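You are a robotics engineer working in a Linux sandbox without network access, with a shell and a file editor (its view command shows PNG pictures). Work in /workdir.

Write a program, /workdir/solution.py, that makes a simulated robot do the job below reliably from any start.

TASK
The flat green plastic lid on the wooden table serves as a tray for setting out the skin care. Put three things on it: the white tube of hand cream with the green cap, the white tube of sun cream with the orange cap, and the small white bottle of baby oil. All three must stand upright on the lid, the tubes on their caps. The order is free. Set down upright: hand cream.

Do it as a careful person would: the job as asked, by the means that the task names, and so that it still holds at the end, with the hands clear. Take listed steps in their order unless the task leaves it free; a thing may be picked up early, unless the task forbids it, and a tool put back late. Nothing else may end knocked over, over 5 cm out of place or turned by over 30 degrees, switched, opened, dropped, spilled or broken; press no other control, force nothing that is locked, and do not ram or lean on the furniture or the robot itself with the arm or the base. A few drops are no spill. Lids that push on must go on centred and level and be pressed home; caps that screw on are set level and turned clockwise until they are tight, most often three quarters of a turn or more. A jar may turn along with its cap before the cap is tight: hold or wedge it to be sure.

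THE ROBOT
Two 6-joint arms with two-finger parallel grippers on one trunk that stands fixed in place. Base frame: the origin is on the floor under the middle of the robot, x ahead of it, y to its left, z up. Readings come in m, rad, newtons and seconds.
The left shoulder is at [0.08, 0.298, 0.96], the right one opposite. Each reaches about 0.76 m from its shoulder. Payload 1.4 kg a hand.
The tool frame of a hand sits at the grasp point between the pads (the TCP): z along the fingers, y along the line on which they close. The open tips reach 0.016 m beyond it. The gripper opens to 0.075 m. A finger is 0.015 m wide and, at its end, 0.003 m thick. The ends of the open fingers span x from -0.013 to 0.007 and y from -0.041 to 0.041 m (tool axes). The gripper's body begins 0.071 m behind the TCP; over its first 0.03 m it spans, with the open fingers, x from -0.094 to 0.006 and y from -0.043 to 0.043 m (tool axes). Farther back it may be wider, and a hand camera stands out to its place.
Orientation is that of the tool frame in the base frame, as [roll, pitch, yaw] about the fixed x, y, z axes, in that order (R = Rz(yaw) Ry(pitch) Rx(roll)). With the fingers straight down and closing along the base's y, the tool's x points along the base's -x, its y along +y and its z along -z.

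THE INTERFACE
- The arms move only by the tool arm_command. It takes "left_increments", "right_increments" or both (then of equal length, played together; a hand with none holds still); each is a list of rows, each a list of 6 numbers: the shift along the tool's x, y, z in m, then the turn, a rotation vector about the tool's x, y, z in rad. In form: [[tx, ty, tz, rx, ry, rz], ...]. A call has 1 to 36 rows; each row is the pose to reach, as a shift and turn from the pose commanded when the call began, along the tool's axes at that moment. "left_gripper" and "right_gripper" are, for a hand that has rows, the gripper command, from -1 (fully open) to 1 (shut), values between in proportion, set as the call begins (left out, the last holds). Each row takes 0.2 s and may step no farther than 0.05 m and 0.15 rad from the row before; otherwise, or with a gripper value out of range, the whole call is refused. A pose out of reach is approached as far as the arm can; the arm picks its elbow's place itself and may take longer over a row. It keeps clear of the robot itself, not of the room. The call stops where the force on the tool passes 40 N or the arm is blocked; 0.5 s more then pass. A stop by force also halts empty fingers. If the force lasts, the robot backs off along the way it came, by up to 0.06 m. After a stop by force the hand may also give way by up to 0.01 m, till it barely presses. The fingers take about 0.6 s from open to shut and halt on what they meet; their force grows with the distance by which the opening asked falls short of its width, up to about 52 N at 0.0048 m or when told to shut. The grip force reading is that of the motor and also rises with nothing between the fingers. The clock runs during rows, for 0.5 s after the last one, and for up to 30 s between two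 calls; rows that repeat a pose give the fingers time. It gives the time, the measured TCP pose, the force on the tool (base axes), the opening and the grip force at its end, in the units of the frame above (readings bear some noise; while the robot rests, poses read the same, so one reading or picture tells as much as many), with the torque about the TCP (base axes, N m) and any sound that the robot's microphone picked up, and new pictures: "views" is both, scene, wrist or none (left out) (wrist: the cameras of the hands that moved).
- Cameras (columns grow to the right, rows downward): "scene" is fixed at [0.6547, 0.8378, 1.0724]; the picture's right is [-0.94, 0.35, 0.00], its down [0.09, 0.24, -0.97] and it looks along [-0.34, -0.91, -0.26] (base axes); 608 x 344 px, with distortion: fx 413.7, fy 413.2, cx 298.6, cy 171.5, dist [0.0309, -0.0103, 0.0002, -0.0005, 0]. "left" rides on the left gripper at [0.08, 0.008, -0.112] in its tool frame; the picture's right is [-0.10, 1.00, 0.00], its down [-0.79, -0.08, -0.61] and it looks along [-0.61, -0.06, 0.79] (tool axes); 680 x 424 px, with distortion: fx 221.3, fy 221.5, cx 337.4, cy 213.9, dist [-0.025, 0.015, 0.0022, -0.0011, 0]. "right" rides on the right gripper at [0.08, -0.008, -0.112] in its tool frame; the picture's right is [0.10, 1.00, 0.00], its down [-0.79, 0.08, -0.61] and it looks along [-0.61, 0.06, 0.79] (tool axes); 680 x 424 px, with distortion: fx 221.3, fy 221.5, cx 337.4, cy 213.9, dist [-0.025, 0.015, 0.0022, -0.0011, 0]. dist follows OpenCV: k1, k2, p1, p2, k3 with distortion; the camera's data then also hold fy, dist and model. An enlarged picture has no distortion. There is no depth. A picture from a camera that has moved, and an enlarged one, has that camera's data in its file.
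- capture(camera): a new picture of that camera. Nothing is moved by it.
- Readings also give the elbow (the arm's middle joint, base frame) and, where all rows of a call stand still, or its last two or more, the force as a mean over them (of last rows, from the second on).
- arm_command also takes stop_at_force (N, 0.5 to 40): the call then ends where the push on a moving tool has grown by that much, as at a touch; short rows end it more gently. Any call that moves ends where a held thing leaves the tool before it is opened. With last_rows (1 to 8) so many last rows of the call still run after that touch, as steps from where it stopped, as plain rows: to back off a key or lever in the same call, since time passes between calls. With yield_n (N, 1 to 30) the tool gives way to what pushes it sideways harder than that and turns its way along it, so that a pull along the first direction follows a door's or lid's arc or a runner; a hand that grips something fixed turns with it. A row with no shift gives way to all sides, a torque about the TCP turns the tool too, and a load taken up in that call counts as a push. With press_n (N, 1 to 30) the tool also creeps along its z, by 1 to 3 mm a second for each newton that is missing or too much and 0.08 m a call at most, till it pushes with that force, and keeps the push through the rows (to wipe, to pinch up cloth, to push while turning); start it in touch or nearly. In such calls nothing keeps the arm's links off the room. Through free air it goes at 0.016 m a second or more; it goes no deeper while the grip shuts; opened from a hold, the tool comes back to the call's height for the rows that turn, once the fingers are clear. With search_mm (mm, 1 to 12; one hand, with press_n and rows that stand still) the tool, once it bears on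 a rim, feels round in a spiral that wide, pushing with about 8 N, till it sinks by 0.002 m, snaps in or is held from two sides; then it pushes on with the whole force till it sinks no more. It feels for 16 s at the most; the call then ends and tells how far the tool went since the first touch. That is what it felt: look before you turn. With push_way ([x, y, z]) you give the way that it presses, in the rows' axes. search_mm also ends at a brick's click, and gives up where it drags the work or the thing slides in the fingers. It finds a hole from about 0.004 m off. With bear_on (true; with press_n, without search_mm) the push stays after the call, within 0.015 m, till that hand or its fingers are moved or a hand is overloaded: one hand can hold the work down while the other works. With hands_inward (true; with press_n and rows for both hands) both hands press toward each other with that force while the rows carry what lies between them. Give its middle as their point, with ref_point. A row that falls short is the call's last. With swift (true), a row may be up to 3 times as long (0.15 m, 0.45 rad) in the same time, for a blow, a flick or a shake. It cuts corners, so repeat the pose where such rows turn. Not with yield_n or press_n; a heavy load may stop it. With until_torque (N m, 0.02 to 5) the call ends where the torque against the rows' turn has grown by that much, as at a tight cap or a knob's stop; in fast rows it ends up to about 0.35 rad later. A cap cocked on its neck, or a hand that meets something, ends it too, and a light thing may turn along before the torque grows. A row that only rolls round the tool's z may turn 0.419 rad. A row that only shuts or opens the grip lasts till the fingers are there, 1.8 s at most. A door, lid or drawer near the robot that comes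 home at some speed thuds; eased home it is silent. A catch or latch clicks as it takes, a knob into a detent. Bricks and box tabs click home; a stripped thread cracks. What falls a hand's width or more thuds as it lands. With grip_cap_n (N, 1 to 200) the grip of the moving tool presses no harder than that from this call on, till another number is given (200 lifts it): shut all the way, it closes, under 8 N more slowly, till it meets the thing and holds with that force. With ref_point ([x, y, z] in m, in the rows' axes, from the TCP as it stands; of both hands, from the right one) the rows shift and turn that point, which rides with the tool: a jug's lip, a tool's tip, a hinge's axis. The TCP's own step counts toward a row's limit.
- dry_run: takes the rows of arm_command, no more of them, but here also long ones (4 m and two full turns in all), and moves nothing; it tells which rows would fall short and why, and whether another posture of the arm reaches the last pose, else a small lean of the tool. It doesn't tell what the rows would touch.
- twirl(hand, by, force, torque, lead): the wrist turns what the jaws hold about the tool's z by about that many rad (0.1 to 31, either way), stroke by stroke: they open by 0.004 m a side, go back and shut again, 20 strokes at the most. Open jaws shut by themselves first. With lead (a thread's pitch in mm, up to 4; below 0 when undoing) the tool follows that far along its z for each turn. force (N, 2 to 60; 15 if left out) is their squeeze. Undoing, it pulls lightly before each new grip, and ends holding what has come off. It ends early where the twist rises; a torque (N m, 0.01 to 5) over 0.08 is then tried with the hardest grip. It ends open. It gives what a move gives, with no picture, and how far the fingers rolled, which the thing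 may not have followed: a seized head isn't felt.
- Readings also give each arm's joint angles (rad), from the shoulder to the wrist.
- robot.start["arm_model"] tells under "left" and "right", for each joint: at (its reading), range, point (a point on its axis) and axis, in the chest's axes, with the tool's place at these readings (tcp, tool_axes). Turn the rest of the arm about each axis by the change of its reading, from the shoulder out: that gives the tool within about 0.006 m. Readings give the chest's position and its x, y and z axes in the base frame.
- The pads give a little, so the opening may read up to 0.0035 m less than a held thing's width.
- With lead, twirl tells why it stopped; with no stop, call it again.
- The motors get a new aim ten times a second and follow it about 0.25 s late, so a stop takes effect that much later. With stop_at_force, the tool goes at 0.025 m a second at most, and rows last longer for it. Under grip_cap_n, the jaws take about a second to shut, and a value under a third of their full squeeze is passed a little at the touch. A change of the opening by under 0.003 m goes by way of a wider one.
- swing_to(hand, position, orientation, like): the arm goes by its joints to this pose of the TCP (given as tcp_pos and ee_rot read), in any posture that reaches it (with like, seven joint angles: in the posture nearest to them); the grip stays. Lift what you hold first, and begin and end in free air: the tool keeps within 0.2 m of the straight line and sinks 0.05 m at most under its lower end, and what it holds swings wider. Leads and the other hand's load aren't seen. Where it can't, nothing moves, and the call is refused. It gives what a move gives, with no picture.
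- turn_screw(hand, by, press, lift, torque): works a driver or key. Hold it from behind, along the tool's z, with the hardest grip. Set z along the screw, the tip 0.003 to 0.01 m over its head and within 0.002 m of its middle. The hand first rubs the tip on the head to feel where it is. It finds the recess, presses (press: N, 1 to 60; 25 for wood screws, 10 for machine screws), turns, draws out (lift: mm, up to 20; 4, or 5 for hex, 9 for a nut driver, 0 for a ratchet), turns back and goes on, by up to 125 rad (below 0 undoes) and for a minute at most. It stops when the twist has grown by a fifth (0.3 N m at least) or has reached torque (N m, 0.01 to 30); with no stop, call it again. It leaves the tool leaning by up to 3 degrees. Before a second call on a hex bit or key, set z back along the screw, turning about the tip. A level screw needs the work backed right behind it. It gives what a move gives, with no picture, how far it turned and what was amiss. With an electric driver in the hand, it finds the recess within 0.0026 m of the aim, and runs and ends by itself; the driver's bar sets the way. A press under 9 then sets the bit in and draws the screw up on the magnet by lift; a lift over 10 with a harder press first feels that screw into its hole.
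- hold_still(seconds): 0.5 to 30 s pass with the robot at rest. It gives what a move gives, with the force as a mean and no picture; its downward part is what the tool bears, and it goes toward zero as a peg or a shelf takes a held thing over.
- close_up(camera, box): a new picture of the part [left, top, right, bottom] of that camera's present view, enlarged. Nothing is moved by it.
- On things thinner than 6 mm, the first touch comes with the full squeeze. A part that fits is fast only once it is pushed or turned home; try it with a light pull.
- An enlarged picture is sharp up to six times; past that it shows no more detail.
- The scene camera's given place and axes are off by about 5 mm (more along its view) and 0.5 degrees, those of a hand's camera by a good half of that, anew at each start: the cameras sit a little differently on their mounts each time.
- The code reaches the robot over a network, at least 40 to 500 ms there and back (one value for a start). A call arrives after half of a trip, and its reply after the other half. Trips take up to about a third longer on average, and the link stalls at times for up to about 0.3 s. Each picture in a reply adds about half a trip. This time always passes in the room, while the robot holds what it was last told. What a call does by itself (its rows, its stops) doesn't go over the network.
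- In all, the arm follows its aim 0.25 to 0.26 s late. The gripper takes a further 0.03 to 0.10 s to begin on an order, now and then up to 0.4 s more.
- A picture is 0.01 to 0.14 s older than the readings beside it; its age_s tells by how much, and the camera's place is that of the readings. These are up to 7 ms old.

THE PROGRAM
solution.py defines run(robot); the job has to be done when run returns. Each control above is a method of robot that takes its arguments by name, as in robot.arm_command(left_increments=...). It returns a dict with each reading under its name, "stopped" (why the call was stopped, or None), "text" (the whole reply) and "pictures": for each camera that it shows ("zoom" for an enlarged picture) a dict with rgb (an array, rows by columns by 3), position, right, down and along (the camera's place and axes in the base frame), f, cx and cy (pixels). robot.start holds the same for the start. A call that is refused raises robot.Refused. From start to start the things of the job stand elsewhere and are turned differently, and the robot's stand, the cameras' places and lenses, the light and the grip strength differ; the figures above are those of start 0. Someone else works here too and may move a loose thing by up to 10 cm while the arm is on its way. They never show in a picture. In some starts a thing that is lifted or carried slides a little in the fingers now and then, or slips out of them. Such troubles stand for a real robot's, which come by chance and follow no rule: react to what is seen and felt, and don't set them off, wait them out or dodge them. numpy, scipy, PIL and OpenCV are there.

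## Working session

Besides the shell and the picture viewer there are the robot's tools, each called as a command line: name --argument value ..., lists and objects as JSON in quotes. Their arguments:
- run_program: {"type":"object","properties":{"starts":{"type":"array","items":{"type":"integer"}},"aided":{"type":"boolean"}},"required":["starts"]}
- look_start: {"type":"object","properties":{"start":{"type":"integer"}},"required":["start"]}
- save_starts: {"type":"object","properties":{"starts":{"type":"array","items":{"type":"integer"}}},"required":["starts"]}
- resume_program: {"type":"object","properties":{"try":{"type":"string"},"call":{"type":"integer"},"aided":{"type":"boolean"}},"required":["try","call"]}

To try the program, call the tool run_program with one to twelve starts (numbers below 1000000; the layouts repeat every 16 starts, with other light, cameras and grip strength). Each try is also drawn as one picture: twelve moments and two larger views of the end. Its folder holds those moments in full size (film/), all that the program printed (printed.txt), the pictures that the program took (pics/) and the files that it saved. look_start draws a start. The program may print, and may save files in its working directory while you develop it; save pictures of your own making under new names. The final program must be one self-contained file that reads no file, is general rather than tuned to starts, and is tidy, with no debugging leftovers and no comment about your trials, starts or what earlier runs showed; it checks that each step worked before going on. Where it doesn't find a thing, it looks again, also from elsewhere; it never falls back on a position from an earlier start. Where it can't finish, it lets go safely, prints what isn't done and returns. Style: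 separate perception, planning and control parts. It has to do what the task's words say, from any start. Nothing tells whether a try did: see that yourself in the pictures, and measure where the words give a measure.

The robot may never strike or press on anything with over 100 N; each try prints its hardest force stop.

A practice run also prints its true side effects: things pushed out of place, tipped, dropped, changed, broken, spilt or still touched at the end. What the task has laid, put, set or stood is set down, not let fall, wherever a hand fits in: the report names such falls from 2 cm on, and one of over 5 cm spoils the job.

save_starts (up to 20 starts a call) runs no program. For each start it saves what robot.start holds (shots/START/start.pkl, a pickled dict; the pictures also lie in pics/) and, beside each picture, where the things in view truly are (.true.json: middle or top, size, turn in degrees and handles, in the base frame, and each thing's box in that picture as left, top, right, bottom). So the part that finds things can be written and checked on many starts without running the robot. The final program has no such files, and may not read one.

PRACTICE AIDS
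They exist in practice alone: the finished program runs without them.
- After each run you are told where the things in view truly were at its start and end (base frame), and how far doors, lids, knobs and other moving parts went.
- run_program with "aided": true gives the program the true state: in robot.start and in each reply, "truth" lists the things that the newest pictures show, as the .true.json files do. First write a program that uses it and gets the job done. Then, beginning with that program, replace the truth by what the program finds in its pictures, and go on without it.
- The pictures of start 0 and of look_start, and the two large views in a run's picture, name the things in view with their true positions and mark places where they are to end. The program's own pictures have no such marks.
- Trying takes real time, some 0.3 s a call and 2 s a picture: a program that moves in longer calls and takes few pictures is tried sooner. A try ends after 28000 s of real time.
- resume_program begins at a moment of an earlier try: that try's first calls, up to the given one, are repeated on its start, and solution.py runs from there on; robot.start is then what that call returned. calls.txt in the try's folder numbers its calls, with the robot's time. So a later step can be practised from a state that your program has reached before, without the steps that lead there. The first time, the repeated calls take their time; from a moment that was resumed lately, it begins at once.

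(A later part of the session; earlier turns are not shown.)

```bash
cd /workdir; cat src/4_control.py
```

```text
# ======================================================================================
# Control
# ======================================================================================

JOINT_LAG = np.array([3, 11, 10, 7, 6, 5]) / 1000   # by which friction holds each joint short of its aim
GRIP_N = 25
BRISK, STEADY, GENTLE = 0.18, 0.1, 0.045            # speeds of the hand
HOP = 0.035                                         # a held thing is carried so far between checks of the grip
MOST_TRIES = 10                                     # for each thing
LOOKOUT_SHIFTS = ([0, 0, 0], [0.08, 0, -0.04], [-0.02, 0.14, -0.02], [0.04, -0.14, -0.02])


class Setback(Exception):
    """A step hasn't worked out. The job goes on from a fresh look."""


class Hand:
    """Moves one hand to true poses, making up for soft joints, and keeps track of where it is."""

    def __init__(self, robot, side):
        self.robot, self.side, self.arm = robot, side, Arm(robot.start, side)
        self.note(robot.start)
        self.aim = self.reading                             # as last commanded
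        self.bias, self.ways = np.zeros(6), np.zeros(6)     # of the aim from the reading; last ways of the joints
        self.doubt = 1.0                                    # about the arm's error, from 0 to 1
        self.grip = None                                    # the opening in which a thing is held
        view = View(robot.start["pictures"][side])
        self.given_mount = self.reading.inv() @ view.pose
        self.finger_offsets = [finger_offset(view, self.reading, self.gap)]

    def note(self, reply):
        axes = Rotation.from_euler("xyz", reply[f"{self.side}_ee_rot"]).as_matrix()
        self.reading, self.gap = Pose(reply[f"{self.side}_tcp_pos"], axes), reply[f"{self.side}_finger_gap"]

    @property
    def pose(self):
        return self.reading @ self.arm.error

    @property
    def mount(self):
        return Pose([0, -np.median(self.finger_offsets), 0]) @ self.given_mount

    def view(self):
        """A new picture from the hand's camera, placed where that is believed to be."""
        view = View(self.robot.capture(camera=self.side)["pictures"][self.side])
        self.reading = view.pose @ self.given_mount.inv()
        if self.gap > 0.058 and self.pose.p[2] > FREE_Z:
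            self.finger_offsets.append(finger_offset(view, self.reading, self.gap))
        view.pose = self.pose @ self.mount
        return view

    def correct(self, view, anchored):
        """Takes over the camera's fitted pose."""
        self.arm.error = self.reading.inv() @ view.pose @ self.mount.inv()
        self.doubt = 0.25 if anchored else max(0.25, 0.7 * self.doubt)

    def rows_to(self, aims):
        steps = (self.aim.inv() @ aim for aim in aims)
        return [step.p.tolist() + turn_of(step.R).tolist() for step in steps]

    def can_follow(self, path):
        rows = self.rows_to([pose @ self.arm.error.inv() for pose in path])
        return "fall short" not in self.robot.dry_run(**{f"{self.side}_increments": rows})["text"]

    def send(self, aims, gap=None, **options):
        if gap is not None:
            options[f"{self.side}_gripper"] = float(1 - 2 * gap / FULL_GAP)
        try:
            reply = self.robot.arm_command(**{f"{self.side}_increments": self.rows_to(aims)}, **options)
        except self.robot.Refused as refusal:
            raise Setback(f"the {self.side} hand's move was refused: {refusal}") from refusal
        before = self.reading
        self.note(reply)
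        step = self.reading.minus(before)
        self.doubt = min(max(self.doubt, 0.75), self.doubt + 1.5 * np.linalg.norm(step * [1, 1, 1, 0.2, 0.2, 0.2]))
        self.aim = aims[-1]
        slid = self.grip is not None and abs(self.gap - self.grip) > 0.004
        self.grip = self.gap if slid else self.grip
        if reply["stopped"] or "out of reach" in reply["text"]:
            self.aim, self.bias, self.ways = self.reading, np.zeros(6), np.zeros(6)
            raise Setback(f"the {self.side} hand fell short: {reply['stopped'] or 'out of reach'}")
        if slid:
            raise Setback(f"what the {self.side} hand holds has slid in its fingers")

    def go(self, target, speed, gap=None, free=True):
        """Moves straight to a true pose, starting and ending softly. A free move teaches the bias."""
        wanted = target @ self.arm.error.inv()
        joints, earlier = self.arm.solve(stacked([wanted, wanted.nudged(0.3 * self.reading.minus(wanted))]))[0]
        self.ways = np.where(np.abs(joints - earlier) > 0.001, np.sign(joints - earlier), self.ways)
        lead = self.arm.tool_at(joints + JOINT_LAG * self.ways).minus(self.arm.tool_at(joints))
        step = wanted.nudged(lead + self.bias).minus(self.aim)
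        length = max(np.linalg.norm(step[:3]), np.linalg.norm(step[3:]) * max(0.15, speed / 0.48))
        shares = np.linspace(0, 1, int(length / speed / 0.2) + 3)[1:]
        shares = shares * shares * (3 - 2 * shares)
        calls = np.arange(len(shares)) // 36 if self.grip is None else np.ceil(shares * np.ceil(length / HOP))
        origin = self.aim
        for call in np.unique(calls):
            self.send([origin.nudged(step * share) for share in shares[calls == call]], gap)
        if free:
            limit = spread(0.015, 0.02, 3 * DEG, 3 * DEG)
            self.bias = np.clip(self.bias + 0.5 * wanted.minus(self.reading), -limit, limit)

    def settle(self, target, speed, tolerance=0.003):
        """The same, and then again till the readings agree."""
        for _ in range(3):
            self.go(target, speed)
            if np.linalg.norm(self.pose.minus(target) * [1, 1, 1, 0.1, 0.1, 0.1]) < tolerance:
                break

    def travel(self, target, gap=None):
        """Goes up clear of the things, if it isn't yet, and on to a pose up there."""
        if raised(self.pose).p[2] > self.pose.p[2] + 0.012:
            self.go(raised(self.pose), STEADY)
        for corner in plan_travel(self.arm, self.pose, target):
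            self.go(corner, BRISK, gap)

    def shut(self):
        self.send([self.aim] * 6, 0.0, grip_cap_n=GRIP_N)
        self.grip = self.gap

    def open(self, gap):
        self.grip = None
        self.send([self.aim] * 4, gap)


class Job:
    def __init__(self, robot):
        self.robot, self.scene = robot, Scene()
        self.hands = [Hand(robot, side) for side in ("left", "right")]
        self.scene_camera = None
        self.tries = dict.fromkeys(THINGS, 0)
        self.failures = []      # arms with the poses in which a grasp has failed

    # ---- looking

    def look(self, hand, grasp=None):
        """Updates the scene and the hand's pose from its camera, and the grasp of a held thing. Gives what is seen."""
        view = hand.view()
        view.add_hand(hand.pose, hand.gap)
        if grasp:
            held = find_held(view, grasp.thing, hand.pose, grasp.hold)
            if held.quality < STILL_THERE or hand.gap < 0.003:
                raise Setback(f"the {grasp.thing.name} isn't seen in the hand")
            grasp.hold = held.pose.inv() @ hand.pose
            view.cover = view.with_body(view.cover, held.pose @ grasp.thing.coarse_rings, 0.0)
        seen = observe(view, self.scene, hand.doubt * spread(0.012, 0.012, 2.7 * DEG, 2.7 * DEG))
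        hand.correct(view, TRAY in seen)
        return seen

    def look_at(self, hand, thing):
        """The same for a thing right before the hand, which has to show."""
        if thing not in self.look(hand):
            self.scene.miss(thing)
            raise Setback(f"the {thing.name} isn't seen where it should be")

    def look_from_side(self, picture=None):
        view = View(picture or self.robot.capture(camera="scene")["pictures"]["scene"])
        doubt = 1.0 if self.scene_camera is None else 0.25
        view.pose = self.scene_camera or view.pose
        for hand in self.hands:
            view.add_hand(hand.pose, hand.gap)
        seen = observe(view, self.scene, doubt * spread(0.006, 0.005, 0.5 * DEG, 0.5 * DEG))
        if TRAY in seen:
            self.scene_camera = self.scene_camera or view.pose
        return seen

    def survey(self):
        """Looks over the table with both hands, and from further places till all three things have been seen."""
        missing = set(THINGS)
        for shift in LOOKOUT_SHIFTS:
            for hand in self.hands:
                self.make_way_for(hand)
                middle = np.array([0.55, 0.05, TABLE_Z]) if self.scene.tray is None else self.scene.tray.p - [0.1, 0, 0]
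                hand.travel(lookout(hand.arm, middle + [0, 2 * shift[1], 0], shift), FULL_GAP)
                missing -= set(self.look(hand))
            if missing:
                missing -= set(self.look_from_side())
            for thing in missing:
                self.scene.miss(thing)
            missing = set(THINGS) - set(self.scene.poses)
            if not missing:
                break

    def check_in_place(self, grasp, planned, tolerance):
        """The thing's pose, if it is still about as planned and the way to it is free."""
        pose = self.scene.poses.get(grasp.thing)
        if pose is not None and pose.posture == planned.posture:
            twist = wrap(pose.yaw - planned.yaw) if pose.lies else wrap(pose.yaw - planned.yaw, np.pi) * grasp.thing.is_tube
            pose = self.scene.resting(grasp.thing, pose.place, planned.yaw + twist, pose.posture)
            if np.linalg.norm(pose.place - planned.place) < tolerance and abs(twist) < 15 * DEG:
                poses = swept(grasp.path(pose))
                if room(self.scene.others(grasp.thing), poses, hand_balls(grasp.gap)) > LEAST_ROOM / 2:
                    return pose
        raise Setback(f"the {grasp.thing.name} or its neighbours aren't as they were")

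    # ---- steps

    def hand_of(self, arm):
        return next(hand for hand in self.hands if hand.arm is arm)

    def park(self, hand):
        if np.linalg.norm(hand.pose.p - parking(hand.arm).p) > 0.04:
            hand.travel(parking(hand.arm))

    def make_way_for(self, hand):
        self.park(next(other for other in self.hands if other is not hand))

    def reach_for(self, hand, grasp):
        """Brings the open fingers round the thing, looking again at every stage. Gives the thing's pose."""
        pose = self.scene.poses[grasp.thing]
        self.make_way_for(hand)
        at, clear, above = grasp.path(pose)
        if not hand.can_follow(plan_travel(hand.arm, hand.pose, above) + [clear, at]):
            raise Setback(f"the {hand.side} hand can't reach the {grasp.thing.name} this way")
        hand.travel(above, grasp.gap)
        self.look_at(hand, grasp.thing)
        pose = self.check_in_place(grasp, pose, 0.025)
        try:
            hand.go(grasp.path(pose)[1], STEADY)
            self.look_at(hand, grasp.thing)
            for _ in range(3):
                pose = self.check_in_place(grasp, pose, 0.015)
                hand.settle(grasp.path(pose)[0], GENTLE)
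                self.look_at(hand, grasp.thing)
                pose = self.check_in_place(grasp, pose, 0.015)
                if (np.abs((pose @ grasp.hold).inv() @ hand.pose.p) < [0.005, 0.0025, 0.005]).all():
                    break
        except Setback:
            self.withdraw(hand, grasp.path(pose))
            raise
        return pose

    def withdraw(self, hand, path):
        for pose in path[1:]:
            if pose.p[2] > hand.pose.p[2] + 0.005:
                hand.go(pose, STEADY)

    def take(self, hand, grasp, pose):
        grasp.hold = gripped(pose, hand.pose, grasp.thing)
        self.scene.held = grasp.thing
        self.scene.forget(grasp.thing)
        hand.shut()
        if hand.gap < 0.008:
            raise Setback(f"the fingers missed the {grasp.thing.name}")
        self.lift(hand, grasp)

    def lift(self, hand, grasp):
        pose = hand.pose @ grasp.hold.inv()
        target = aloft(grasp.thing, pose)
        if pose.place[2] < target.place[2] - 0.008:
            hand.settle(target @ grasp.hold, GENTLE, 0.006)

    def carry(self, hand, grasp, goal=None):
        """Takes the held thing to above the best free spot of the goal, or else to the nearest firm one. Gives that."""
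        for _ in range(4):
            self.look(hand, grasp)
            pose = hand.pose @ grasp.hold.inv()
            costs, spots = (goal or footing_goal(self.scene, pose))(grasp)
            costs = np.where(spots.lies > pose.lies, np.inf, costs + 0.5 * ramp(way_to(spots, pose), 0.01, 0.04))
            _, spot = plan_spot(self.scene, grasp, (costs, spots))
            if spot is None:
                break
            if way_to(spot, pose) < 0.025:
                return spot
            _, path = plan_carry(self.scene, grasp, pose, spot, margin=0.2)
            if path is None:
                break
            self.lift(hand, grasp)
            for corner in path[1:]:
                hand.go(corner, GENTLE)
        raise Setback(f"no way to a free spot for the {grasp.thing.name}")

    def set_down(self, hand, grasp, spot):
        """Lowers the held thing, squarely, until the spot bears it."""
        for _ in range(3):
            hand.settle(spot.shifted(0.008 * UP) @ grasp.hold, GENTLE)
            self.look(hand, grasp)
            pose = hand.pose @ grasp.hold.inv()
            spot = self.scene.resting(grasp.thing, spot.place, pose.yaw, spot.posture)
            if (spot.inv() @ pose).lean < 3 * DEG and pose.place[2] < spot.place[2] + 0.014:
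                break
        self.touch_down(hand, grasp)

    def put_aside(self, hand, grasp):
        """Stands close by what is still in the fingers after a setback, or at the worst lowers it right where it is."""
        for _ in range(3):
            if hand.gap > 0.003 and not (hand.pose @ grasp.hold.inv()).lies:
                with suppress(Setback):
                    self.set_down(hand, grasp, self.carry(hand, grasp))
                    return
        if hand.gap > 0.003:
            self.touch_down(hand, grasp)

    def touch_down(self, hand, grasp):
        rest = self.scene.at_rest(grasp.thing, hand.pose @ grasp.hold.inv())
        for depth in np.arange(0.006, 0.03, 0.005):
            target = rest.shifted(-depth * UP) @ grasp.hold
            hand.go(target, GENTLE / 2, free=False)
            if hand.pose.p[2] > target.p[2] + 0.004:
                break

    def let_go(self, hand, grasp):
        """Opens the fingers, backs away, and looks whether the thing has stayed."""
        pose = self.scene.at_rest(grasp.thing, hand.pose @ grasp.hold.inv())
        grasp.hold = pose.inv() @ hand.pose
        grasp.way_out = plan_exit(self.scene, grasp, pose)[1] or grasp.way_out
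        hand.open(grasp.gap)
        self.scene.held, self.scene.poses[grasp.thing] = None, pose
        path = grasp.path(pose)
        hand.go(path[1], GENTLE)
        try:
            self.look_at(hand, grasp.thing)
        finally:
            self.withdraw(hand, path)

    def move(self, grasp):
        hand = self.hand_of(grasp.arm)
        self.tries[grasp.thing] += 1
        self.failures.append((grasp.arm, self.scene.poses[grasp.thing] @ grasp.hold))
        pose = self.reach_for(hand, grasp)
        try:
            self.take(hand, grasp, pose)
            self.set_down(hand, grasp, self.carry(hand, grasp, grasp.goal))
        except Setback:
            self.put_aside(hand, grasp)
            raise
        finally:
            self.let_go(hand, grasp)
        self.failures.pop()
        if self.scene.stands_on_tray(grasp.thing):
            self.scene.upset.discard(grasp.thing)

    # ---- the whole

    def left_to_do(self):
        return [thing for thing in THINGS if not self.scene.stands_on_tray(thing)]

    def next_grasp(self):
        things = [thing for thing in self.left_to_do() if thing in self.scene.poses and self.tries[thing] < MOST_TRIES]
        return plan_move(self.scene, things, {hand.arm: hand.pose for hand in self.hands}, self.failures)

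    def run(self):
        """Moves one thing after another. It ends when a survey shows nothing more that can be done."""
        self.look_from_side(self.robot.start["pictures"]["scene"])
        surveyed = False
        for attempt in range(2 * MOST_TRIES * len(THINGS) + 4):
            try:
                all_known = attempt > 0 and len(self.scene.poses) == len(THINGS)
                grasp = self.next_grasp() if surveyed or all_known else None
                if grasp:
                    surveyed = False
                    self.move(grasp)
                elif surveyed:
                    break
                else:
                    self.survey()
                    surveyed = True
            except Setback as setback:
                print(f"Trying again: {setback}.")
        for hand in self.hands:
            self.park(hand)


def run(robot):
    job = Job(robot)
    job.run()
    for thing in job.left_to_do():
        print(f"Not done: the {thing.name} doesn't stand on the tray.")
```

```bash
cd /workdir; cat src/3_planning.py
```

```text
# ======================================================================================
# Planning
# ======================================================================================

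JOINTS = [0, 1, 3, 4, 5, 6]             # those of the seven readings that move
TILTS = np.arange(30, 56, 5) * DEG      # of the fingers from straight down; more tilt reaches farther
LEAST_ROOM, AMPLE_ROOM = 0.008, 0.035
CARRY_Z = TABLE_Z + TRAY_THICK + 0.025  # of a carried thing's foot
FREE_Z = TABLE_Z + TALLEST + 0.03       # above this the hand is clear of all things
SLOT_PITCH = 0.105                      # between the things in their row on the tray
WAYS_OUT = ((0.05, 0.05), (0.02, 0.065), (0.065, 0.015), (0.0, 0.07))   # back and up from a thing, the best first

# Grasps of a lying thing: heights along its axis, the fingers' slants to that, and their rolls, flips and skews.
ANY_WAY = ((0.045, WAIST), range(55, 146, 10), (-15, 0, 15), (0, 180), (-20, 0, 20))
FOR_RIGHTING = ([WAIST], (53, 59, 65), (-15, 0, 15), [0], [0])
BEST_FOR_RIGHTING = ([WAIST], [65], [0], [0], [0])


def angle_about(axis, a, b):
    return np.arctan2(dot(axis, np.cross(a, b)), dot(a, b) - dot(a, axis) * dot(b, axis))


class Arm:
    """The kinematics of one arm. `error` leads from the tool's pose as read to its true one."""

    def __init__(self, start, side):
        model, chest = start["arm_model"][side], start["chest position"]
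        self.side, self.error = side, Pose()
        self.zero, self.limits = np.array(model["at"])[JOINTS], np.array(model["range"])[JOINTS]
        self.points, self.axes = np.array(model["point"])[JOINTS] + chest, unit(np.array(model["axis"])[JOINTS])
        self.tool = Pose(np.add(model["tcp"], chest), Rotation.from_matrix(model["tool_axes"]).as_matrix().T)
        self.wrist = self.points[5] + self.axes[5] * dot(self.axes[5], self.points[4] - self.points[5])
        self.upper, self.fore = np.diff(self.points[1:4], axis=0)
        self.lengths = np.linalg.norm([self.upper, self.fore], axis=1)

    def about(self, joint, angle):
        R = turn(along(self.axes[joint], angle))
        return Pose(self.points[joint] - R @ self.points[joint], R)

    def tool_at(self, joints):
        pose = self.tool
        for joint in reversed(range(6)):
            pose = self.about(joint, joints[joint] - self.zero[joint]) @ pose
        return pose

    def solve(self, reading):
        """The joint angles for poses as read, and how much farther the arm could stretch there."""
        swing_axis, pitch_axis, _, _, bend_axis, roll_axis = self.axes
        motion = reading @ self.tool.inv()
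        swing = angle_about(swing_axis, self.wrist - self.points[0], motion @ self.wrist - self.points[0])
        motion = self.about(0, -swing) @ motion
        pitch = angle_about(pitch_axis, bend_axis, np.cross(pitch_axis, motion.R @ roll_axis))
        rest = self.about(3, -pitch).R @ motion.R
        bend = angle_about(bend_axis, roll_axis, rest @ roll_axis)
        roll = angle_about(roll_axis, bend_axis, self.about(4, -bend).R @ rest @ bend_axis)
        span = motion @ self.wrist + self.about(3, pitch).R @ (self.points[3] - self.wrist) - self.points[1]
        fold = (dot(span, span) - dot(self.lengths, self.lengths)) / (2 * self.lengths.prod())
        elbow = np.arccos(np.clip(fold, -1, 1)) - angle_about(pitch_axis, self.upper, self.fore)
        shoulder = angle_about(pitch_axis, self.upper + self.about(2, elbow).R @ self.fore, span)
        joints = self.zero + np.stack([swing, shoulder, elbow, wrap(pitch - shoulder - elbow), bend, roll], -1)
        return joints, self.lengths.sum() - np.linalg.norm(span, axis=-1)

    def strain(self, poses, margin=1.0):
        """A cost that grows toward the edge of the arm's reach, and is infinite within a margin of it."""
        reading = poses @ self.error.inv()
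        joints, stretch = self.solve(reading)
        play = np.minimum(joints - self.limits[:, 0], self.limits[:, 1] - joints).min(-1)
        x, y, z = np.moveaxis(reading @ CAMERA_BODY, -1, 0)
        meets_body = (x < 0.205) & (z < 0.89) | (np.hypot(x - 0.07, np.abs(y) - 0.3) < 0.115) & (z < 1.05)
        return np.where(meets_body | (stretch < 0.008 * margin) | (play < 0.04 * margin), np.inf,
                        ramp(stretch, 0.04, 0.008) ** 2 + ramp(play, 0.2, 0.04) ** 2)

    def bearing(self, place):
        return heading(place - self.points[0])


def stacked(poses):
    return Pose([pose.p for pose in poses], [pose.R for pose in poses])


def swept(path):
    """The stack of poses at short steps along a path."""
    legs = [stacked(path[:1])]
    for a, b in zip(path, path[1:]):
        step = b.minus(a)
        count = int((np.linalg.norm(step[:3]) + 0.15 * np.linalg.norm(step[3:])) / 0.02) + 1
        legs.append(a.nudged(along(step, np.arange(1, count + 1) / count)))
    return Pose(np.concatenate([leg.p for leg in legs]), np.concatenate([leg.R for leg in legs]))


def room(placed, poses, balls):
    """The least distance between the placed things and balls that ride on the poses."""
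    points = poses @ balls[0]
    x, y, z = np.moveaxis(points, -1, 0)
    lamp = np.max([x - 0.4, 0.51 - np.abs(y), z - 0.87], axis=0)    # may be clamped to a near corner of the table
    return (np.min([lamp] + [thing.distance(pose.inv() @ points) for thing, pose in placed], axis=0) - balls[1]).min()


def crowding(distance):
    return 3 * ramp(distance, AMPLE_ROOM, LEAST_ROOM) ** 2 if distance > LEAST_ROOM else np.inf


def raised(hand):
    """The same pose, lifted if need be to where the hand is above all things."""
    centres, radii = hand_balls(FULL_GAP)
    return hand.shifted(UP * max(0.0, FREE_Z - ((hand @ centres)[:, 2] - radii).min()))


def cheapest(costs, further, bound=np.inf):
    """The best option below the bound, as (cost, outcome). further(index, bound) gives an added cost and the outcome."""
    best = (np.inf, None)
    for index in np.argsort(costs):
        if costs[index] + 0.05 >= bound:
            break
        added, outcome = further(index, bound - costs[index])
        if costs[index] + added < bound:
            bound = costs[index] + added
            best = (bound, outcome)
    return best


@dataclass
class Grasp:
    thing: Thing
    arm: Arm
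    hold: Pose          # the hand in the thing's frame
    gap: float          # of the open fingers
    goal: Callable      # gives, for a grasp, poses to take the thing to: (costs, poses)
    way_out: tuple = None

    def path(self, pose):
        """For the thing at that pose: the hand at the thing, just clear of it, and above it."""
        return exit_path(pose @ self.hold, self.way_out)


def gripped(pose, hand, thing):
    """The hand in the thing's frame, once the fingers have centred the thing and turned it square."""
    twist = wrap(azimuth_of(hand) - pose.yaw, np.pi / 2) * (thing.is_tube or pose.lies)
    pivot, across = pose @ (UP * (pose.inv() @ hand.p)[2]), hand.R[:, 1]
    return (Pose(pivot + dot(hand.p - pivot, across) * across, turn(UP * twist)) @ pose.shifted(-pivot)).inv() @ hand


def exit_path(hand, way_out):
    """A strongly tilted hand steepens as it rises, so that its camera keeps the thing's foot in view."""
    back, up = way_out[0] * level_way(azimuth_of(hand) + np.pi), way_out[1] * UP
    steeper = hand.R @ turn([0, np.clip(tilt_of(hand) - 35 * DEG, 0, 15 * DEG), 0])
    return [hand, hand.shifted(back + up), raised(Pose(hand.p + 1.3 * back + up, steeper))]


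def plan_exit(scene, grasp, pose, bound=np.inf, coming=False):
    """The best way for the open hand to leave the thing at that pose, or to come to it: (cost, way out)."""
    def further(index, _):
        poses, balls = swept(exit_path(pose @ grasp.hold, WAYS_OUT[index])), hand_balls(grasp.gap)
        cost = crowding(room(scene.others(grasp.thing), poses, balls))
        if cost < np.inf:
            brushing = crowding(3 * room([(grasp.thing, pose)], poses, balls)) / 3
            cost += (brushing if coming else min(brushing, 3.0)) + grasp.arm.strain(poses).max() / 4
        return cost, WAYS_OUT[index]

    return cheapest(0.2 * np.arange(len(WAYS_OUT)), further, bound)


# ---- where to

def slot_of(scene, thing):
    """Where along the tray the thing belongs: those yet to come share the free slots in their present order."""
    lengthwise = {other: (scene.tray.inv() @ pose.place)[1] for other, pose in scene.poses.items()}
    slots = [-SLOT_PITCH, 0.0, SLOT_PITCH]
    for other, _ in scene.others(thing):
        if scene.stands_on_tray(other):
            del slots[np.abs(np.array(slots) - lengthwise.pop(other)).argmin()]
    return slots[sorted(lengthwise, key=lengthwise.get).index(thing)]


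def tray_goal(scene, thing):
    """The goal of standing on the tray, with costs for untidiness and for the arm's strain."""
    x, y, aside = grid((0.069, 0.023), (SLOT_PITCH, SLOT_PITCH / 5), (40 * DEG, 20 * DEG)).T
    costs = 12 * np.abs(y - slot_of(scene, thing)) + 4 * np.abs(x) + ramp(np.abs(x), 0.05, 0.1) + 0.5 * aside ** 2

    def goal(grasp):
        places = scene.tray @ np.c_[x, y, np.full(len(x), TRAY_THICK)]
        spots = standing(places, grasp.arm.bearing(places) + aside - azimuth_of(grasp.hold), places[:, 2])
        return costs + grasp.arm.strain(spots @ grasp.hold), spots

    return goal


def footing_goal(scene, pose):
    """The goal of standing close to that pose, wholly on the tray or wholly beside it."""
    shifts = grid((0.07, 0.01), (0.07, 0.01), (0, 1))
    places = pose.p + shifts
    spots = standing(places, np.full(len(places), pose.yaw), scene.floor(places))
    firm = (np.abs(scene.inset(places)) > 0.045) & scene.over_table(places)
    costs = np.where(firm, 80 * np.linalg.norm(shifts, axis=1), np.inf)
    return lambda grasp: (costs + grasp.arm.strain(spots @ grasp.hold), spots)


def righting_goal(scene, thing, arms):
    """The goal of lying where, and turned so that, one of the arms can stand the thing up."""
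    x, y, yaw = combinations(np.arange(-0.23, 0, 0.015), np.arange(-0.28, 0.29, 0.04), np.arange(0, 360, 10) * DEG).T
    places = scene.tray @ np.c_[x, y, np.zeros(len(x))]
    level = scene.resting(thing, scene.tray.p, 0.0, scene.poses[thing].posture)
    spots = standing(places, yaw, scene.floor(places)) @ level.shifted(-scene.tray.p - TRAY_THICK * UP)
    insets = scene.inset(spots @ thing.skin)
    flat = ((insets.min(1) > 0.02) | (insets.max(1) < -0.015)) & scene.over_table(spots @ along(UP, [0, WAIST, 0.1])).all(1)
    spots = spots[flat & (way_to(spots, scene.poses[thing]) > 0.03)]
    costs = np.full(len(spots.p), np.inf)
    for arm in arms:
        for own, hands, gap in lying_grasps(scene, arm, thing, level, BEST_FOR_RIGHTING):
            grasp = Grasp(thing, arm, level.inv() @ hands[0], gap, None, WAYS_OUT[1])
            for k in np.flatnonzero(own + 2 * arm.strain(spots @ grasp.hold) < costs):
                poses = swept(grasp.path(spots[k])[::-1] + righting_path(grasp, spots[k]))
                costs[k] = min(costs[k], own[0] + 2 * arm.strain(poses).max()
                               + crowding(room(scene.others(thing), poses, hand_balls(gap))))
    return lambda grasp: (costs + grasp.arm.strain(spots @ grasp.hold), spots)


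def way_to(spots, pose):
    """A measure of how far the thing has to be moved and turned."""
    shift = np.linalg.norm((spots.place - pose.place)[..., :2], axis=-1)
    return shift + 0.05 * np.abs(wrap(spots.yaw - pose.yaw)) + 0.1 * (spots.lies != pose.lies)


def plan_spot(scene, grasp, options, bound=np.inf):
    """The best of these poses for the thing: (cost, pose)."""
    costs, spots = options

    def further(index, bound):
        cost = crowding(room(scene.others(grasp.thing), spots[index], (grasp.thing.skin, 0.012)))
        return cost + (plan_exit(scene, grasp, spots[index], bound - cost)[0] if cost < bound else 0), spots[index]

    return cheapest(costs, further, bound)


# ---- which way

def loaded_balls(grasp):
    centres, radii = hand_balls(grasp.gap - 0.025)
    skin = grasp.hold.inv() @ grasp.thing.skin
    return np.concatenate([centres, skin]), np.r_[radii, np.zeros(len(skin))]


def aloft(thing, pose):
    """The pose in which the thing is carried over its place: as it lies, or else upright."""
    if pose.lies:
        return pose.shifted(UP * (CARRY_Z - (pose @ thing.skin)[:, 2].min()))
    return standing(pose.place, pose.yaw, CARRY_Z)


def righting_path(grasp, pose):
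    """The hand's path that lifts a lying thing and turns it upright, the fingers coming to point about outward."""
    radial = grasp.arm.bearing(pose.place)
    azimuth = radial + 0.25 * wrap(azimuth_of(pose @ grasp.hold) - radial)
    upright = standing(pose.place, azimuth - azimuth_of(grasp.hold), CARRY_Z) @ grasp.hold
    return [aloft(grasp.thing, pose) @ grasp.hold, Pose(upright.p, pose.R @ grasp.hold.R), upright]


def plan_carry(scene, grasp, pose, spot, bound=np.inf, margin=1.0):
    """The hand's path that takes the thing from its pose to above the spot, round or else over the others."""
    start = [aloft(grasp.thing, pose) @ grasp.hold] if pose.lies == spot.lies else righting_path(grasp, pose)
    first, last = start[-1], aloft(grasp.thing, spot) @ grasp.hold
    lift, step = UP * (FREE_Z - CARRY_Z), last.minus(first)
    paths = [start + [last], start + [first.shifted(lift), last.shifted(lift), last]]
    costs = [0.0, 4.0]
    for share, way, aside in combinations([0, 0.5, 1], np.arange(8) * np.pi / 4, [0.06, 0.12]):
        corner = first.nudged(share * step).shifted(aside * level_way(way))
        detour = np.linalg.norm([first.p, last.p] - corner.p, axis=1).sum() - np.linalg.norm(step[:3])
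        paths.append(start + [corner, last])
        costs.append(0.1 + 3 * detour + 4.0 * (not scene.over_table(corner.p)))
    others, balls = scene.others(grasp.thing), loaded_balls(grasp)
    allowance = max(0.0, LEAST_ROOM + 0.002 - room(others, start[0], balls))    # for a start that is cramped already

    def further(index, _):
        poses = swept(paths[index])
        cost = grasp.arm.strain(poses, margin).max() / 4
        return cost + (crowding(room(others, poses, balls) + allowance) / 2 if cost < np.inf else 0), paths[index]

    return cheapest(costs, further, bound)


# ---- by which grasp. These come in families that suit the same spots: (costs, hand poses, gap of the open fingers).

def upright_grasps(_, arm, thing, pose):
    """A standing tube is best taken by its flat faces, onto which the fingers turn it; else by its edges."""
    radial = arm.bearing(pose.p)
    if thing.is_tube:
        styles = [(0.0, pose.yaw, np.arange(-35, 36, 7), 0.093, 0.068),
                  (1.2, pose.yaw + np.pi / 2, np.arange(-8, 9, 8), 0.08, FULL_GAP)]
    else:
        styles = [(0.0, radial, np.arange(-72, 73, 12), 0.08, FULL_GAP)]
    for base, square, skews, height, gap in styles:
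        aside = wrap(square + skews * DEG - radial, np.pi)
        for tilt in TILTS:
            hands = Pose(pose.p + height * UP - 0.004 * level_way(radial + aside), tool_axes(radial + aside, tilt))
            costs = base + 0.3 * aside ** 2 + 0.5 * thing.is_tube * (skews / 25) ** 2
            yield costs + 0.8 * abs(tilt - 35 * DEG) + ramp(tilt, 40 * DEG, 55 * DEG), hands, gap


def lying_grasps(scene, _, thing, pose, styles=ANY_WAY):
    """A lying thing is taken from above, with the fingertips just off what it lies on."""
    height, slant, roll, flip, skew = (combinations(*styles) * [1, DEG, DEG, DEG, DEG]).T
    hands = pose @ Pose(along(UP, height), tool_axes(heading(-pose.R[2]) + roll, slant) @ turn(along(UP, flip)))
    hands = Pose(hands.p, turn(along(UP, skew)) @ hands.R)
    centres, radii = hand_balls(FULL_GAP)
    points = hands @ centres
    lift = np.maximum((scene.floor(points, 0.003) + 0.003 + radii - points[..., 2]).max(1), 0)
    costs = 60 * lift + 6 * roll ** 2 + 5 * skew ** 2 + 10 * (WAIST - height) + 2 * ramp(tilt_of(hands), 20 * DEG, 55 * DEG)
    for k in np.flatnonzero(lift < 0.0125):
        yield costs[[k]], hands[[k]].shifted(lift[k] * UP), FULL_GAP


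def likeness(hands, hand):
    """1 for the poses that are nearly the given one, falling to 0 for those that differ."""
    apart = np.linalg.norm(hands.p - hand.p, axis=-1) + 0.1 * np.linalg.norm(hands.R - hand.R, axis=(-1, -2))
    return ramp(apart, 0.05, 0.02)


def plan_grasp(scene, goals, families, arms, failures):
    """The grasp of those families that most easily takes one of the things to its goal, or None.

    `arms` gives each arm's present pose; `failures` are arms with poses in which they have tried in vain.
    """
    costs, options = [], []
    for thing, goal in goals.items():
        pose = scene.poses[thing]
        for arm, now in arms.items():
            for own, hands, gap in families(scene, arm, thing, pose):
                own = own + arm.strain(hands) + np.minimum(3 * np.linalg.norm((hands.p - now.p)[:, :2], axis=1), 0.6)
                own = own + sum(1.5 * likeness(hands, failed) for other, failed in failures if other is arm)
                if own.min() < np.inf:
                    model = Grasp(thing, arm, gripped(pose, hands[own.argmin()], thing), gap, goal)
                    spots = goal(model)
                    for k in np.flatnonzero(own < np.inf):
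                        costs.append(own[k] + spots[0].min(initial=np.inf))
                        options.append((Grasp(thing, arm, pose.inv() @ hands[k], gap, goal), model, spots))
    best_spots = {}

    def further(index, bound):
        grasp, model, spots = options[index]
        pose = scene.poses[grasp.thing]
        cost, grasp.way_out = plan_exit(scene, grasp, pose, bound, coming=True)
        if cost < bound:
            if id(model) not in best_spots:
                best_spots[id(model)] = plan_spot(scene, model, spots, spots[0].min() + bound)
            spot_cost, spot = best_spots[id(model)]
            cost += spot_cost - spots[0].min()
        if cost < bound:
            cost += plan_carry(scene, model, pose @ grasp.hold @ model.hold.inv(), spot, bound - cost)[0]
        return cost, grasp

    return cheapest(costs, further)[1]


def plan_move(scene, things, arms, failures):
    """The grasp for the next move, or None. What has fallen over is stood up first, or laid so that it can be."""
    fallen = [thing for thing in things if scene.poses[thing].lies]
    upright = [thing for thing in things if thing not in fallen]
    for some, goal, families in ((fallen, tray_goal, partial(lying_grasps, styles=FOR_RIGHTING)),
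                                 (fallen, partial(righting_goal, arms=arms), lying_grasps),
                                 (upright, tray_goal, upright_grasps)):
        grasp = plan_grasp(scene, {thing: goal(scene, thing) for thing in some}, families, arms, failures)
        if grasp:
            return grasp
    return None


def plan_travel(arm, start, end):
    """The free hand's path between two poses above the things: straight, or by a pose in which the wrist is untwisted."""
    middle = (start.p + end.p) / 2
    for path in ([end], [raised(Pose(middle, tool_axes(arm.bearing(middle), 30 * DEG))), end], [parking(arm), end]):
        if (arm.strain(swept([start] + path))[2:] < np.inf).all():
            return path
    return [end]


def lookout(arm, target, shift):
    """A pose high above the table from which the hand's camera sees the target beside the fingers."""
    place = np.array([0.29, arm.points[0, 1] * 0.65, 1.09]) + shift
    return Pose(place, tool_axes(np.clip(heading(target - place + [0.2, 0, 0]), -35 * DEG, 35 * DEG), 25 * DEG))


def parking(arm):
    return Pose([0.3, arm.points[0, 1] * 1.35, 1.04], tool_axes(0.0, 20 * DEG))
```

```bash
cd /workdir; cat src/1_models.py
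```

```text
"""Stand the hand cream, the sun cream and the baby oil upright on the green lid (the tray).

Perception fits the outlines of known shapes to the pictures. The tray's outline tells where a
hand's camera truly is, which corrects the arm's soft joints. Planning picks the thing, arm,
grasp and spot that leave the most room. Control looks again before and after every step.
"""
from contextlib import suppress
from copy import copy
from dataclasses import dataclass
from functools import cache, partial
from typing import Callable

import cv2
import numpy as np
from scipy.spatial.transform import Rotation

# ======================================================================================
# Geometry and models (metres and radians)
# ======================================================================================

UP = np.array([0.0, 0.0, 1.0])
DEG = np.pi / 180
TABLE_Z = 0.752                         # height of the table top
TRAY_HALF = np.array([0.1215, 0.1695])
TRAY_THICK = 0.013
TALLEST = 0.14 + TRAY_THICK             # top of a tube that stands on the tray
WAIST = 0.068                           # from a thing's foot to its middle
FULL_GAP = 0.075
UPRIGHT, FLAT, ON_EDGE = range(3)       # postures; only a tube can lie on its edge


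def unit(v):
    return v / np.maximum(np.linalg.norm(v, axis=-1, keepdims=True), 1e-12)


def dot(a, b):
    return (a * b).sum(-1)


def turn(rotvec):
    return Rotation.from_rotvec(np.reshape(rotvec, (-1, 3))).as_matrix().reshape(np.shape(rotvec) + (3,))


def turn_of(matrix):
    return cv2.Rodrigues(np.ascontiguousarray(matrix, float))[0][:, 0]


def turned(R, v):
    return (R @ v[..., None])[..., 0]


def wrap(angle, period=2 * np.pi):
    return (angle + period / 2) % period - period / 2


def heading(v):
    return np.arctan2(v[..., 1], v[..., 0])


def along(way, amounts):
    return np.asarray(amounts)[..., None] * way


def level_way(angle):
    return np.stack([np.cos(angle), np.sin(angle), np.zeros_like(angle)], -1)


def ramp(x, low, high):
    return np.clip((x - low) / (high - low), 0, 1)


def combinations(*ranges):
    return np.stack(np.meshgrid(*ranges, indexing="ij"), -1).reshape(-1, len(ranges))


def grid(*ranges):
    """All combinations of (reach, step) ranges about zero, one to a row."""
    return combinations(*(np.arange(-round(reach / step), round(reach / step) + 1) * step for reach, step in ranges))


class Pose:
    """A place p and axes R, or a stack of them. `a @ b` chains poses or carries points out of the frame a."""

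    def __init__(self, p=(0, 0, 0), R=np.eye(3)):
        self.p, self.R = np.asarray(p, float), np.asarray(R, float)

    def __matmul__(self, other):
        if isinstance(other, Pose):
            return Pose(turned(self.R, other.p) + self.p, self.R @ other.R)
        points = np.asarray(other) @ np.swapaxes(self.R, -1, -2)
        return points + (self.p[..., None, :] if np.ndim(other) > 1 else self.p)

    def __getitem__(self, index):
        return Pose(self.p[index], self.R[index])

    def inv(self):
        back = np.swapaxes(self.R, -1, -2)
        return Pose(-turned(back, self.p), back)

    def shifted(self, shift):
        return Pose(self.p + shift, self.R)

    def nudged(self, step):
        """Shifted by step[:3] and turned about its own origin by step[3:]."""
        return Pose(self.p + step[..., :3], turn(step[..., 3:]) @ self.R)

    def minus(self, other):
        return np.concatenate([self.p - other.p, turn_of(self.R @ other.R.T)])

    @property
    def lean(self):
        return np.arccos(np.clip(self.R[..., 2, 2], -1, 1))

    # The rest tells about a thing that has this pose.

    @property
    def lies(self):
        return self.lean > 50 * DEG

    @property
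    def posture(self):
        return np.where(self.lies, np.where(np.abs(self.R[..., 2, 0]) > 0.7, ON_EDGE, FLAT), UPRIGHT)

    @property
    def place(self):
        """Its foot if it stands, its middle if it lies."""
        return self.p + along(self.R[..., 2], WAIST * self.lies)

    @property
    def yaw(self):
        """The heading of a level line across it: along its width if it stands."""
        return np.where(self.lies, heading(self.R[..., 2]) + np.pi / 2, heading(self.R[..., 0]))


def standing(place, yaw=0.0, z=TABLE_Z):
    return Pose(np.asarray(place)[..., :2] @ np.eye(2, 3) + along(UP, z), turn(along(UP, yaw)))


def tool_axes(azimuth, tilt):
    """Fingers tilted from straight down toward the azimuth, closing along a level line."""
    return turn(along(UP, azimuth)) @ turn(along([0, 1, 0], np.pi - tilt))


def azimuth_of(hand):
    return heading(hand.R[..., 1]) - np.pi / 2


def tilt_of(hand):
    return np.arctan2(-hand.R[..., 2, 0], -hand.R[..., 2, 2])


class Shape:
    """A surface given as a stack of rings of points. One that may hide parts of itself has a signed distance."""

    def __init__(self, rings, distance=None):
        self.rings, self.distance = rings, distance
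        rise = unit(np.diff(rings, axis=0))
        rise = np.concatenate([rise[:1], rise[:-1] + rise[1:], rise[-1:]])
        self.normals = unit(np.cross(np.roll(rings, -1, 1) - np.roll(rings, 1, 1), rise))

    def rim(self, eye):
        """Points, with their normals, where sight lines from the eye graze the surface."""
        facing = dot(self.normals, unit(eye - self.rings))
        both = np.concatenate([self.rings, self.normals], -1)
        found = []
        for f, g, a, b in ((facing[:-1], facing[1:], both[:-1], both[1:]),
                           (facing, np.roll(facing, 1, 1), both, np.roll(both, 1, 1))):
            flips = f * g < 0
            share = (f[flips] / (f[flips] - g[flips]))[:, None]
            found.append(a[flips] * (1 - share) + b[flips] * share)
        found = np.concatenate(found)
        if self.distance:
            sight_lines = found[:, :3] + np.multiply.outer([0.01, 0.03, 0.06], unit(eye - found[:, :3]))
            found = found[self.distance(sight_lines).min(0) > -0.002]
        return found[:, :3], unit(found[:, 3:])


@dataclass(eq=False)
class Thing:
    """One of the three things. Its frame is under its foot: z up its axis, x along its width."""
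    name: str
    colour: str             # of the cap or label that tells it from the others
    z: np.ndarray           # heights of its oval sections,
    wide: np.ndarray        # their half widths
    deep: np.ndarray        # and half depths
    band: tuple             # heights at which it bears that colour

    def __post_init__(self):
        t = np.arange(48) * 2 * np.pi / 48
        self.shape = Shape(np.stack([np.outer(self.wide, np.cos(t)), np.outer(self.deep, np.sin(t)),
                                     np.outer(self.z, np.ones(48))], -1), self.distance)
        self.height, self.radius = self.z[-1], self.deep.max()
        self.is_tube = self.wide[-1] > 2 * self.deep[-1]
        self.coarse_rings = self.shape.rings[np.r_[1:len(self.z) - 2:4, -2], ::4]
        self.skin = self.coarse_rings.reshape(-1, 3)

    def distance(self, points):
        """About how far points, given in the thing's frame, lie outside it."""
        z = np.clip(points[..., 2], 0, self.height)
        wide = np.interp(z, self.z[3:], self.wide[3:])
        deep = np.interp(z, self.z[3:], self.deep[3:])
        radial = np.hypot(np.maximum(np.abs(points[..., 0]) - (wide - deep), 0), points[..., 1]) - deep
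        beyond = np.abs(points[..., 2] - z)
        return np.where(beyond > 0, np.hypot(np.maximum(radial, 0), beyond), radial)


def make_tube(name, colour):
    z = np.r_[0, 0.0001, 0.0015, np.linspace(0.004, 0.137, 39), 0.1395, 0.14, 0.14001]
    flat = ramp(z, 0.033, 0.133)
    flat = flat * flat * (3 - 2 * flat)
    radius = np.interp(z, [0, 0.0001, 0.0015, 0.022, 0.025], [0.016, 0.018, 0.0192, 0.0192, 0.02])
    wide, deep = radius + 0.011 * flat, radius - 0.0192 * flat
    wide[-2:], deep[-2:] = (0.0305, 0.03), (0.0005, 0.0001)
    return Thing(name, colour, z, wide, deep, (0.005, 0.016))


def make_bottle(name, colour):
    heights, radii = np.array([
        [0, 0.1, 1.5, 5, 88, 93, 98, 108, 112, 117.5, 118, 134.5, 136, 136.01],
        [16, 19.5, 22.3, 24, 24, 23, 20.5, 13.5, 11.6, 11.6, 13.7, 13.7, 12.2, 9]]) / 1000
    z = np.unique(np.r_[heights, np.arange(0.0083, 0.134, 0.0035)])
    radius = np.interp(z, heights, radii)
    return Thing(name, colour, z, radius, radius, (0.018, 0.023))


def make_tray():
    corner, edge, outward = 0.04, [], []
    centres = (TRAY_HALF - corner) * [(1, 1), (-1, 1), (-1, -1), (1, -1)]
    for k, (centre, following) in enumerate(zip(centres, np.roll(centres, -1, 0))):
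        arc = [level_way(a)[:2] for a in (np.linspace(0, 1, 10) + k) * np.pi / 2]
        side = np.linspace(centre, following, int(np.linalg.norm(following - centre) / 0.006))[1:-1]
        edge += [centre + corner * n for n in arc] + list(side + corner * arc[-1])
        outward += arc + [arc[-1]] * len(side)
    edge, outward = np.array(edge), np.array(outward)
    section = np.array([(4, 0), (0.5, 0), (0, 1), (0, 8), (1.5, 11.5), (5, 13), (12, 13)]) / 1000
    return Shape(np.array([np.c_[edge - inset * outward, np.full(len(edge), z)] for inset, z in section]))


THINGS = (make_tube("hand cream", "green"), make_tube("sun cream", "orange"), make_bottle("baby oil", "teal"))
TRAY = make_tray()

# Sections of a finger in the tool frame: z, least x, greatest x, thickness.
FINGER = np.array([(16, -9, 4, 2), (0, -17, 6, 7), (-16, -24, 6, 12), (-34, -42, 6, 19),
                   (-46, -62, 6, 25), (-55, -94, 6, 29), (-68, -94, 6, 33)]) / 1000
CAMERA_BODY = np.array([0.088, 0.0, -0.12])


def finger_rings(side, gap):
    return np.array([[(x, side * (gap / 2 + y), z) for x, y in ((x0, 0), (x1, 0), (x1, thick), (x0, thick))]
                     for z, x0, x1, thick in FINGER])


def palm_rings():
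    return np.array([[(x, y, z) for x, y in ((-0.094, -half), (x1, -half), (x1, half), (-0.094, half))]
                     for z, x1, half in ((-0.063, 0.008, 0.05), (-0.095, 0.008, 0.05), (-0.24, -0.01, 0.03))])


@cache
def hand_balls(gap):
    """The hand with its camera as balls in the tool frame: centres and radii."""
    fingers = np.concatenate([finger_rings(side, gap) for side in (-1, 1)])
    points = np.concatenate([fingers, (fingers + np.roll(fingers, 1, 1)) / 2]).reshape(-1, 3)
    palm = [(x, y, -0.063) for x in np.linspace(-0.094, 0.006, 6) for y in np.linspace(-0.045, 0.045, 7)]
    stalk = np.linspace([0.0, 0.0, -0.122], CAMERA_BODY, 6)
    wrist = [(-0.043, 0, z) for z in (-0.11, -0.15, -0.19, -0.24)]
    radii = np.r_[np.zeros(len(points) + len(palm)), np.full(5, 0.01), 0.022, np.full(4, 0.045)]
    return np.concatenate([points, palm, stalk, wrist]), radii


class Scene:
    """What is known: the tray's pose and those of the things that have been seen at rest."""

    def __init__(self, tray=None, poses=()):
        self.tray, self.poses = tray, dict(poses)
        self.grain = {}     # of the view that each pose comes from
        self.votes = {}     # of all views so far, for each way in which a tube may face
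        self.upset = set()  # things that have gone missing, and so may have fallen over
        self.table = np.array([-TRAY_HALF, TRAY_HALF])  # corners, in the tray's frame, of what is known to be table
        self.held = None

    def with_poses(self, poses):
        scene = copy(self)
        scene.poses = {**self.poses, **poses}
        return scene

    def forget(self, thing):
        for known in (self.poses, self.grain, self.votes):
            known.pop(thing, None)

    def miss(self, thing):
        self.forget(thing)
        self.upset.add(thing)

    def widen_table(self, place):
        spot = (self.tray.inv() @ place)[:2]
        self.table = np.array([np.minimum(self.table[0], spot - 0.02), np.maximum(self.table[1], spot + 0.02)])

    def over_table(self, points):
        spots = (self.tray.inv() @ points)[..., :2]
        return ((spots >= self.table[0]) & (spots <= self.table[1])).all(-1)

    def inset(self, points):
        """How far points lie inside the tray's edge, seen from above."""
        return (TRAY_HALF - np.abs(self.tray.inv() @ points)[..., :2]).min(-1)

    def floor(self, points, margin=0.0):
        """The height of what lies under the points: tray or table."""
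        return TABLE_Z + TRAY_THICK * (self.inset(points) > -margin)

    def resting(self, thing, place, yaw, posture):
        """The pose in which the thing stands at that place, or else lies there, sloping as its weight makes it."""
        if posture == UPRIGHT:
            return standing(place, yaw, self.floor(place))
        tipped = turn(along([1, 0, 0], np.arange(72, 115) * DEG)) @ turn(UP * np.pi / 2 * (posture == ON_EDGE))
        poses = standing(place, yaw, 0.0) @ Pose(R=tipped) @ Pose(-WAIST * UP)
        points = poses @ thing.skin
        heights = (self.floor(points) - points[..., 2]).max(1)
        return poses[heights.argmin()].shifted(heights.min() * UP)

    def at_rest(self, thing, pose):
        return self.resting(thing, pose.place, pose.yaw, pose.posture)

    def others(self, thing):
        return [(other, pose) for other, pose in self.poses.items() if other is not thing]

    def stands_on_tray(self, thing):
        pose = self.poses.get(thing)
        return pose is not None and pose.lean < 10 * DEG and self.inset(pose.p) > 0.035
```

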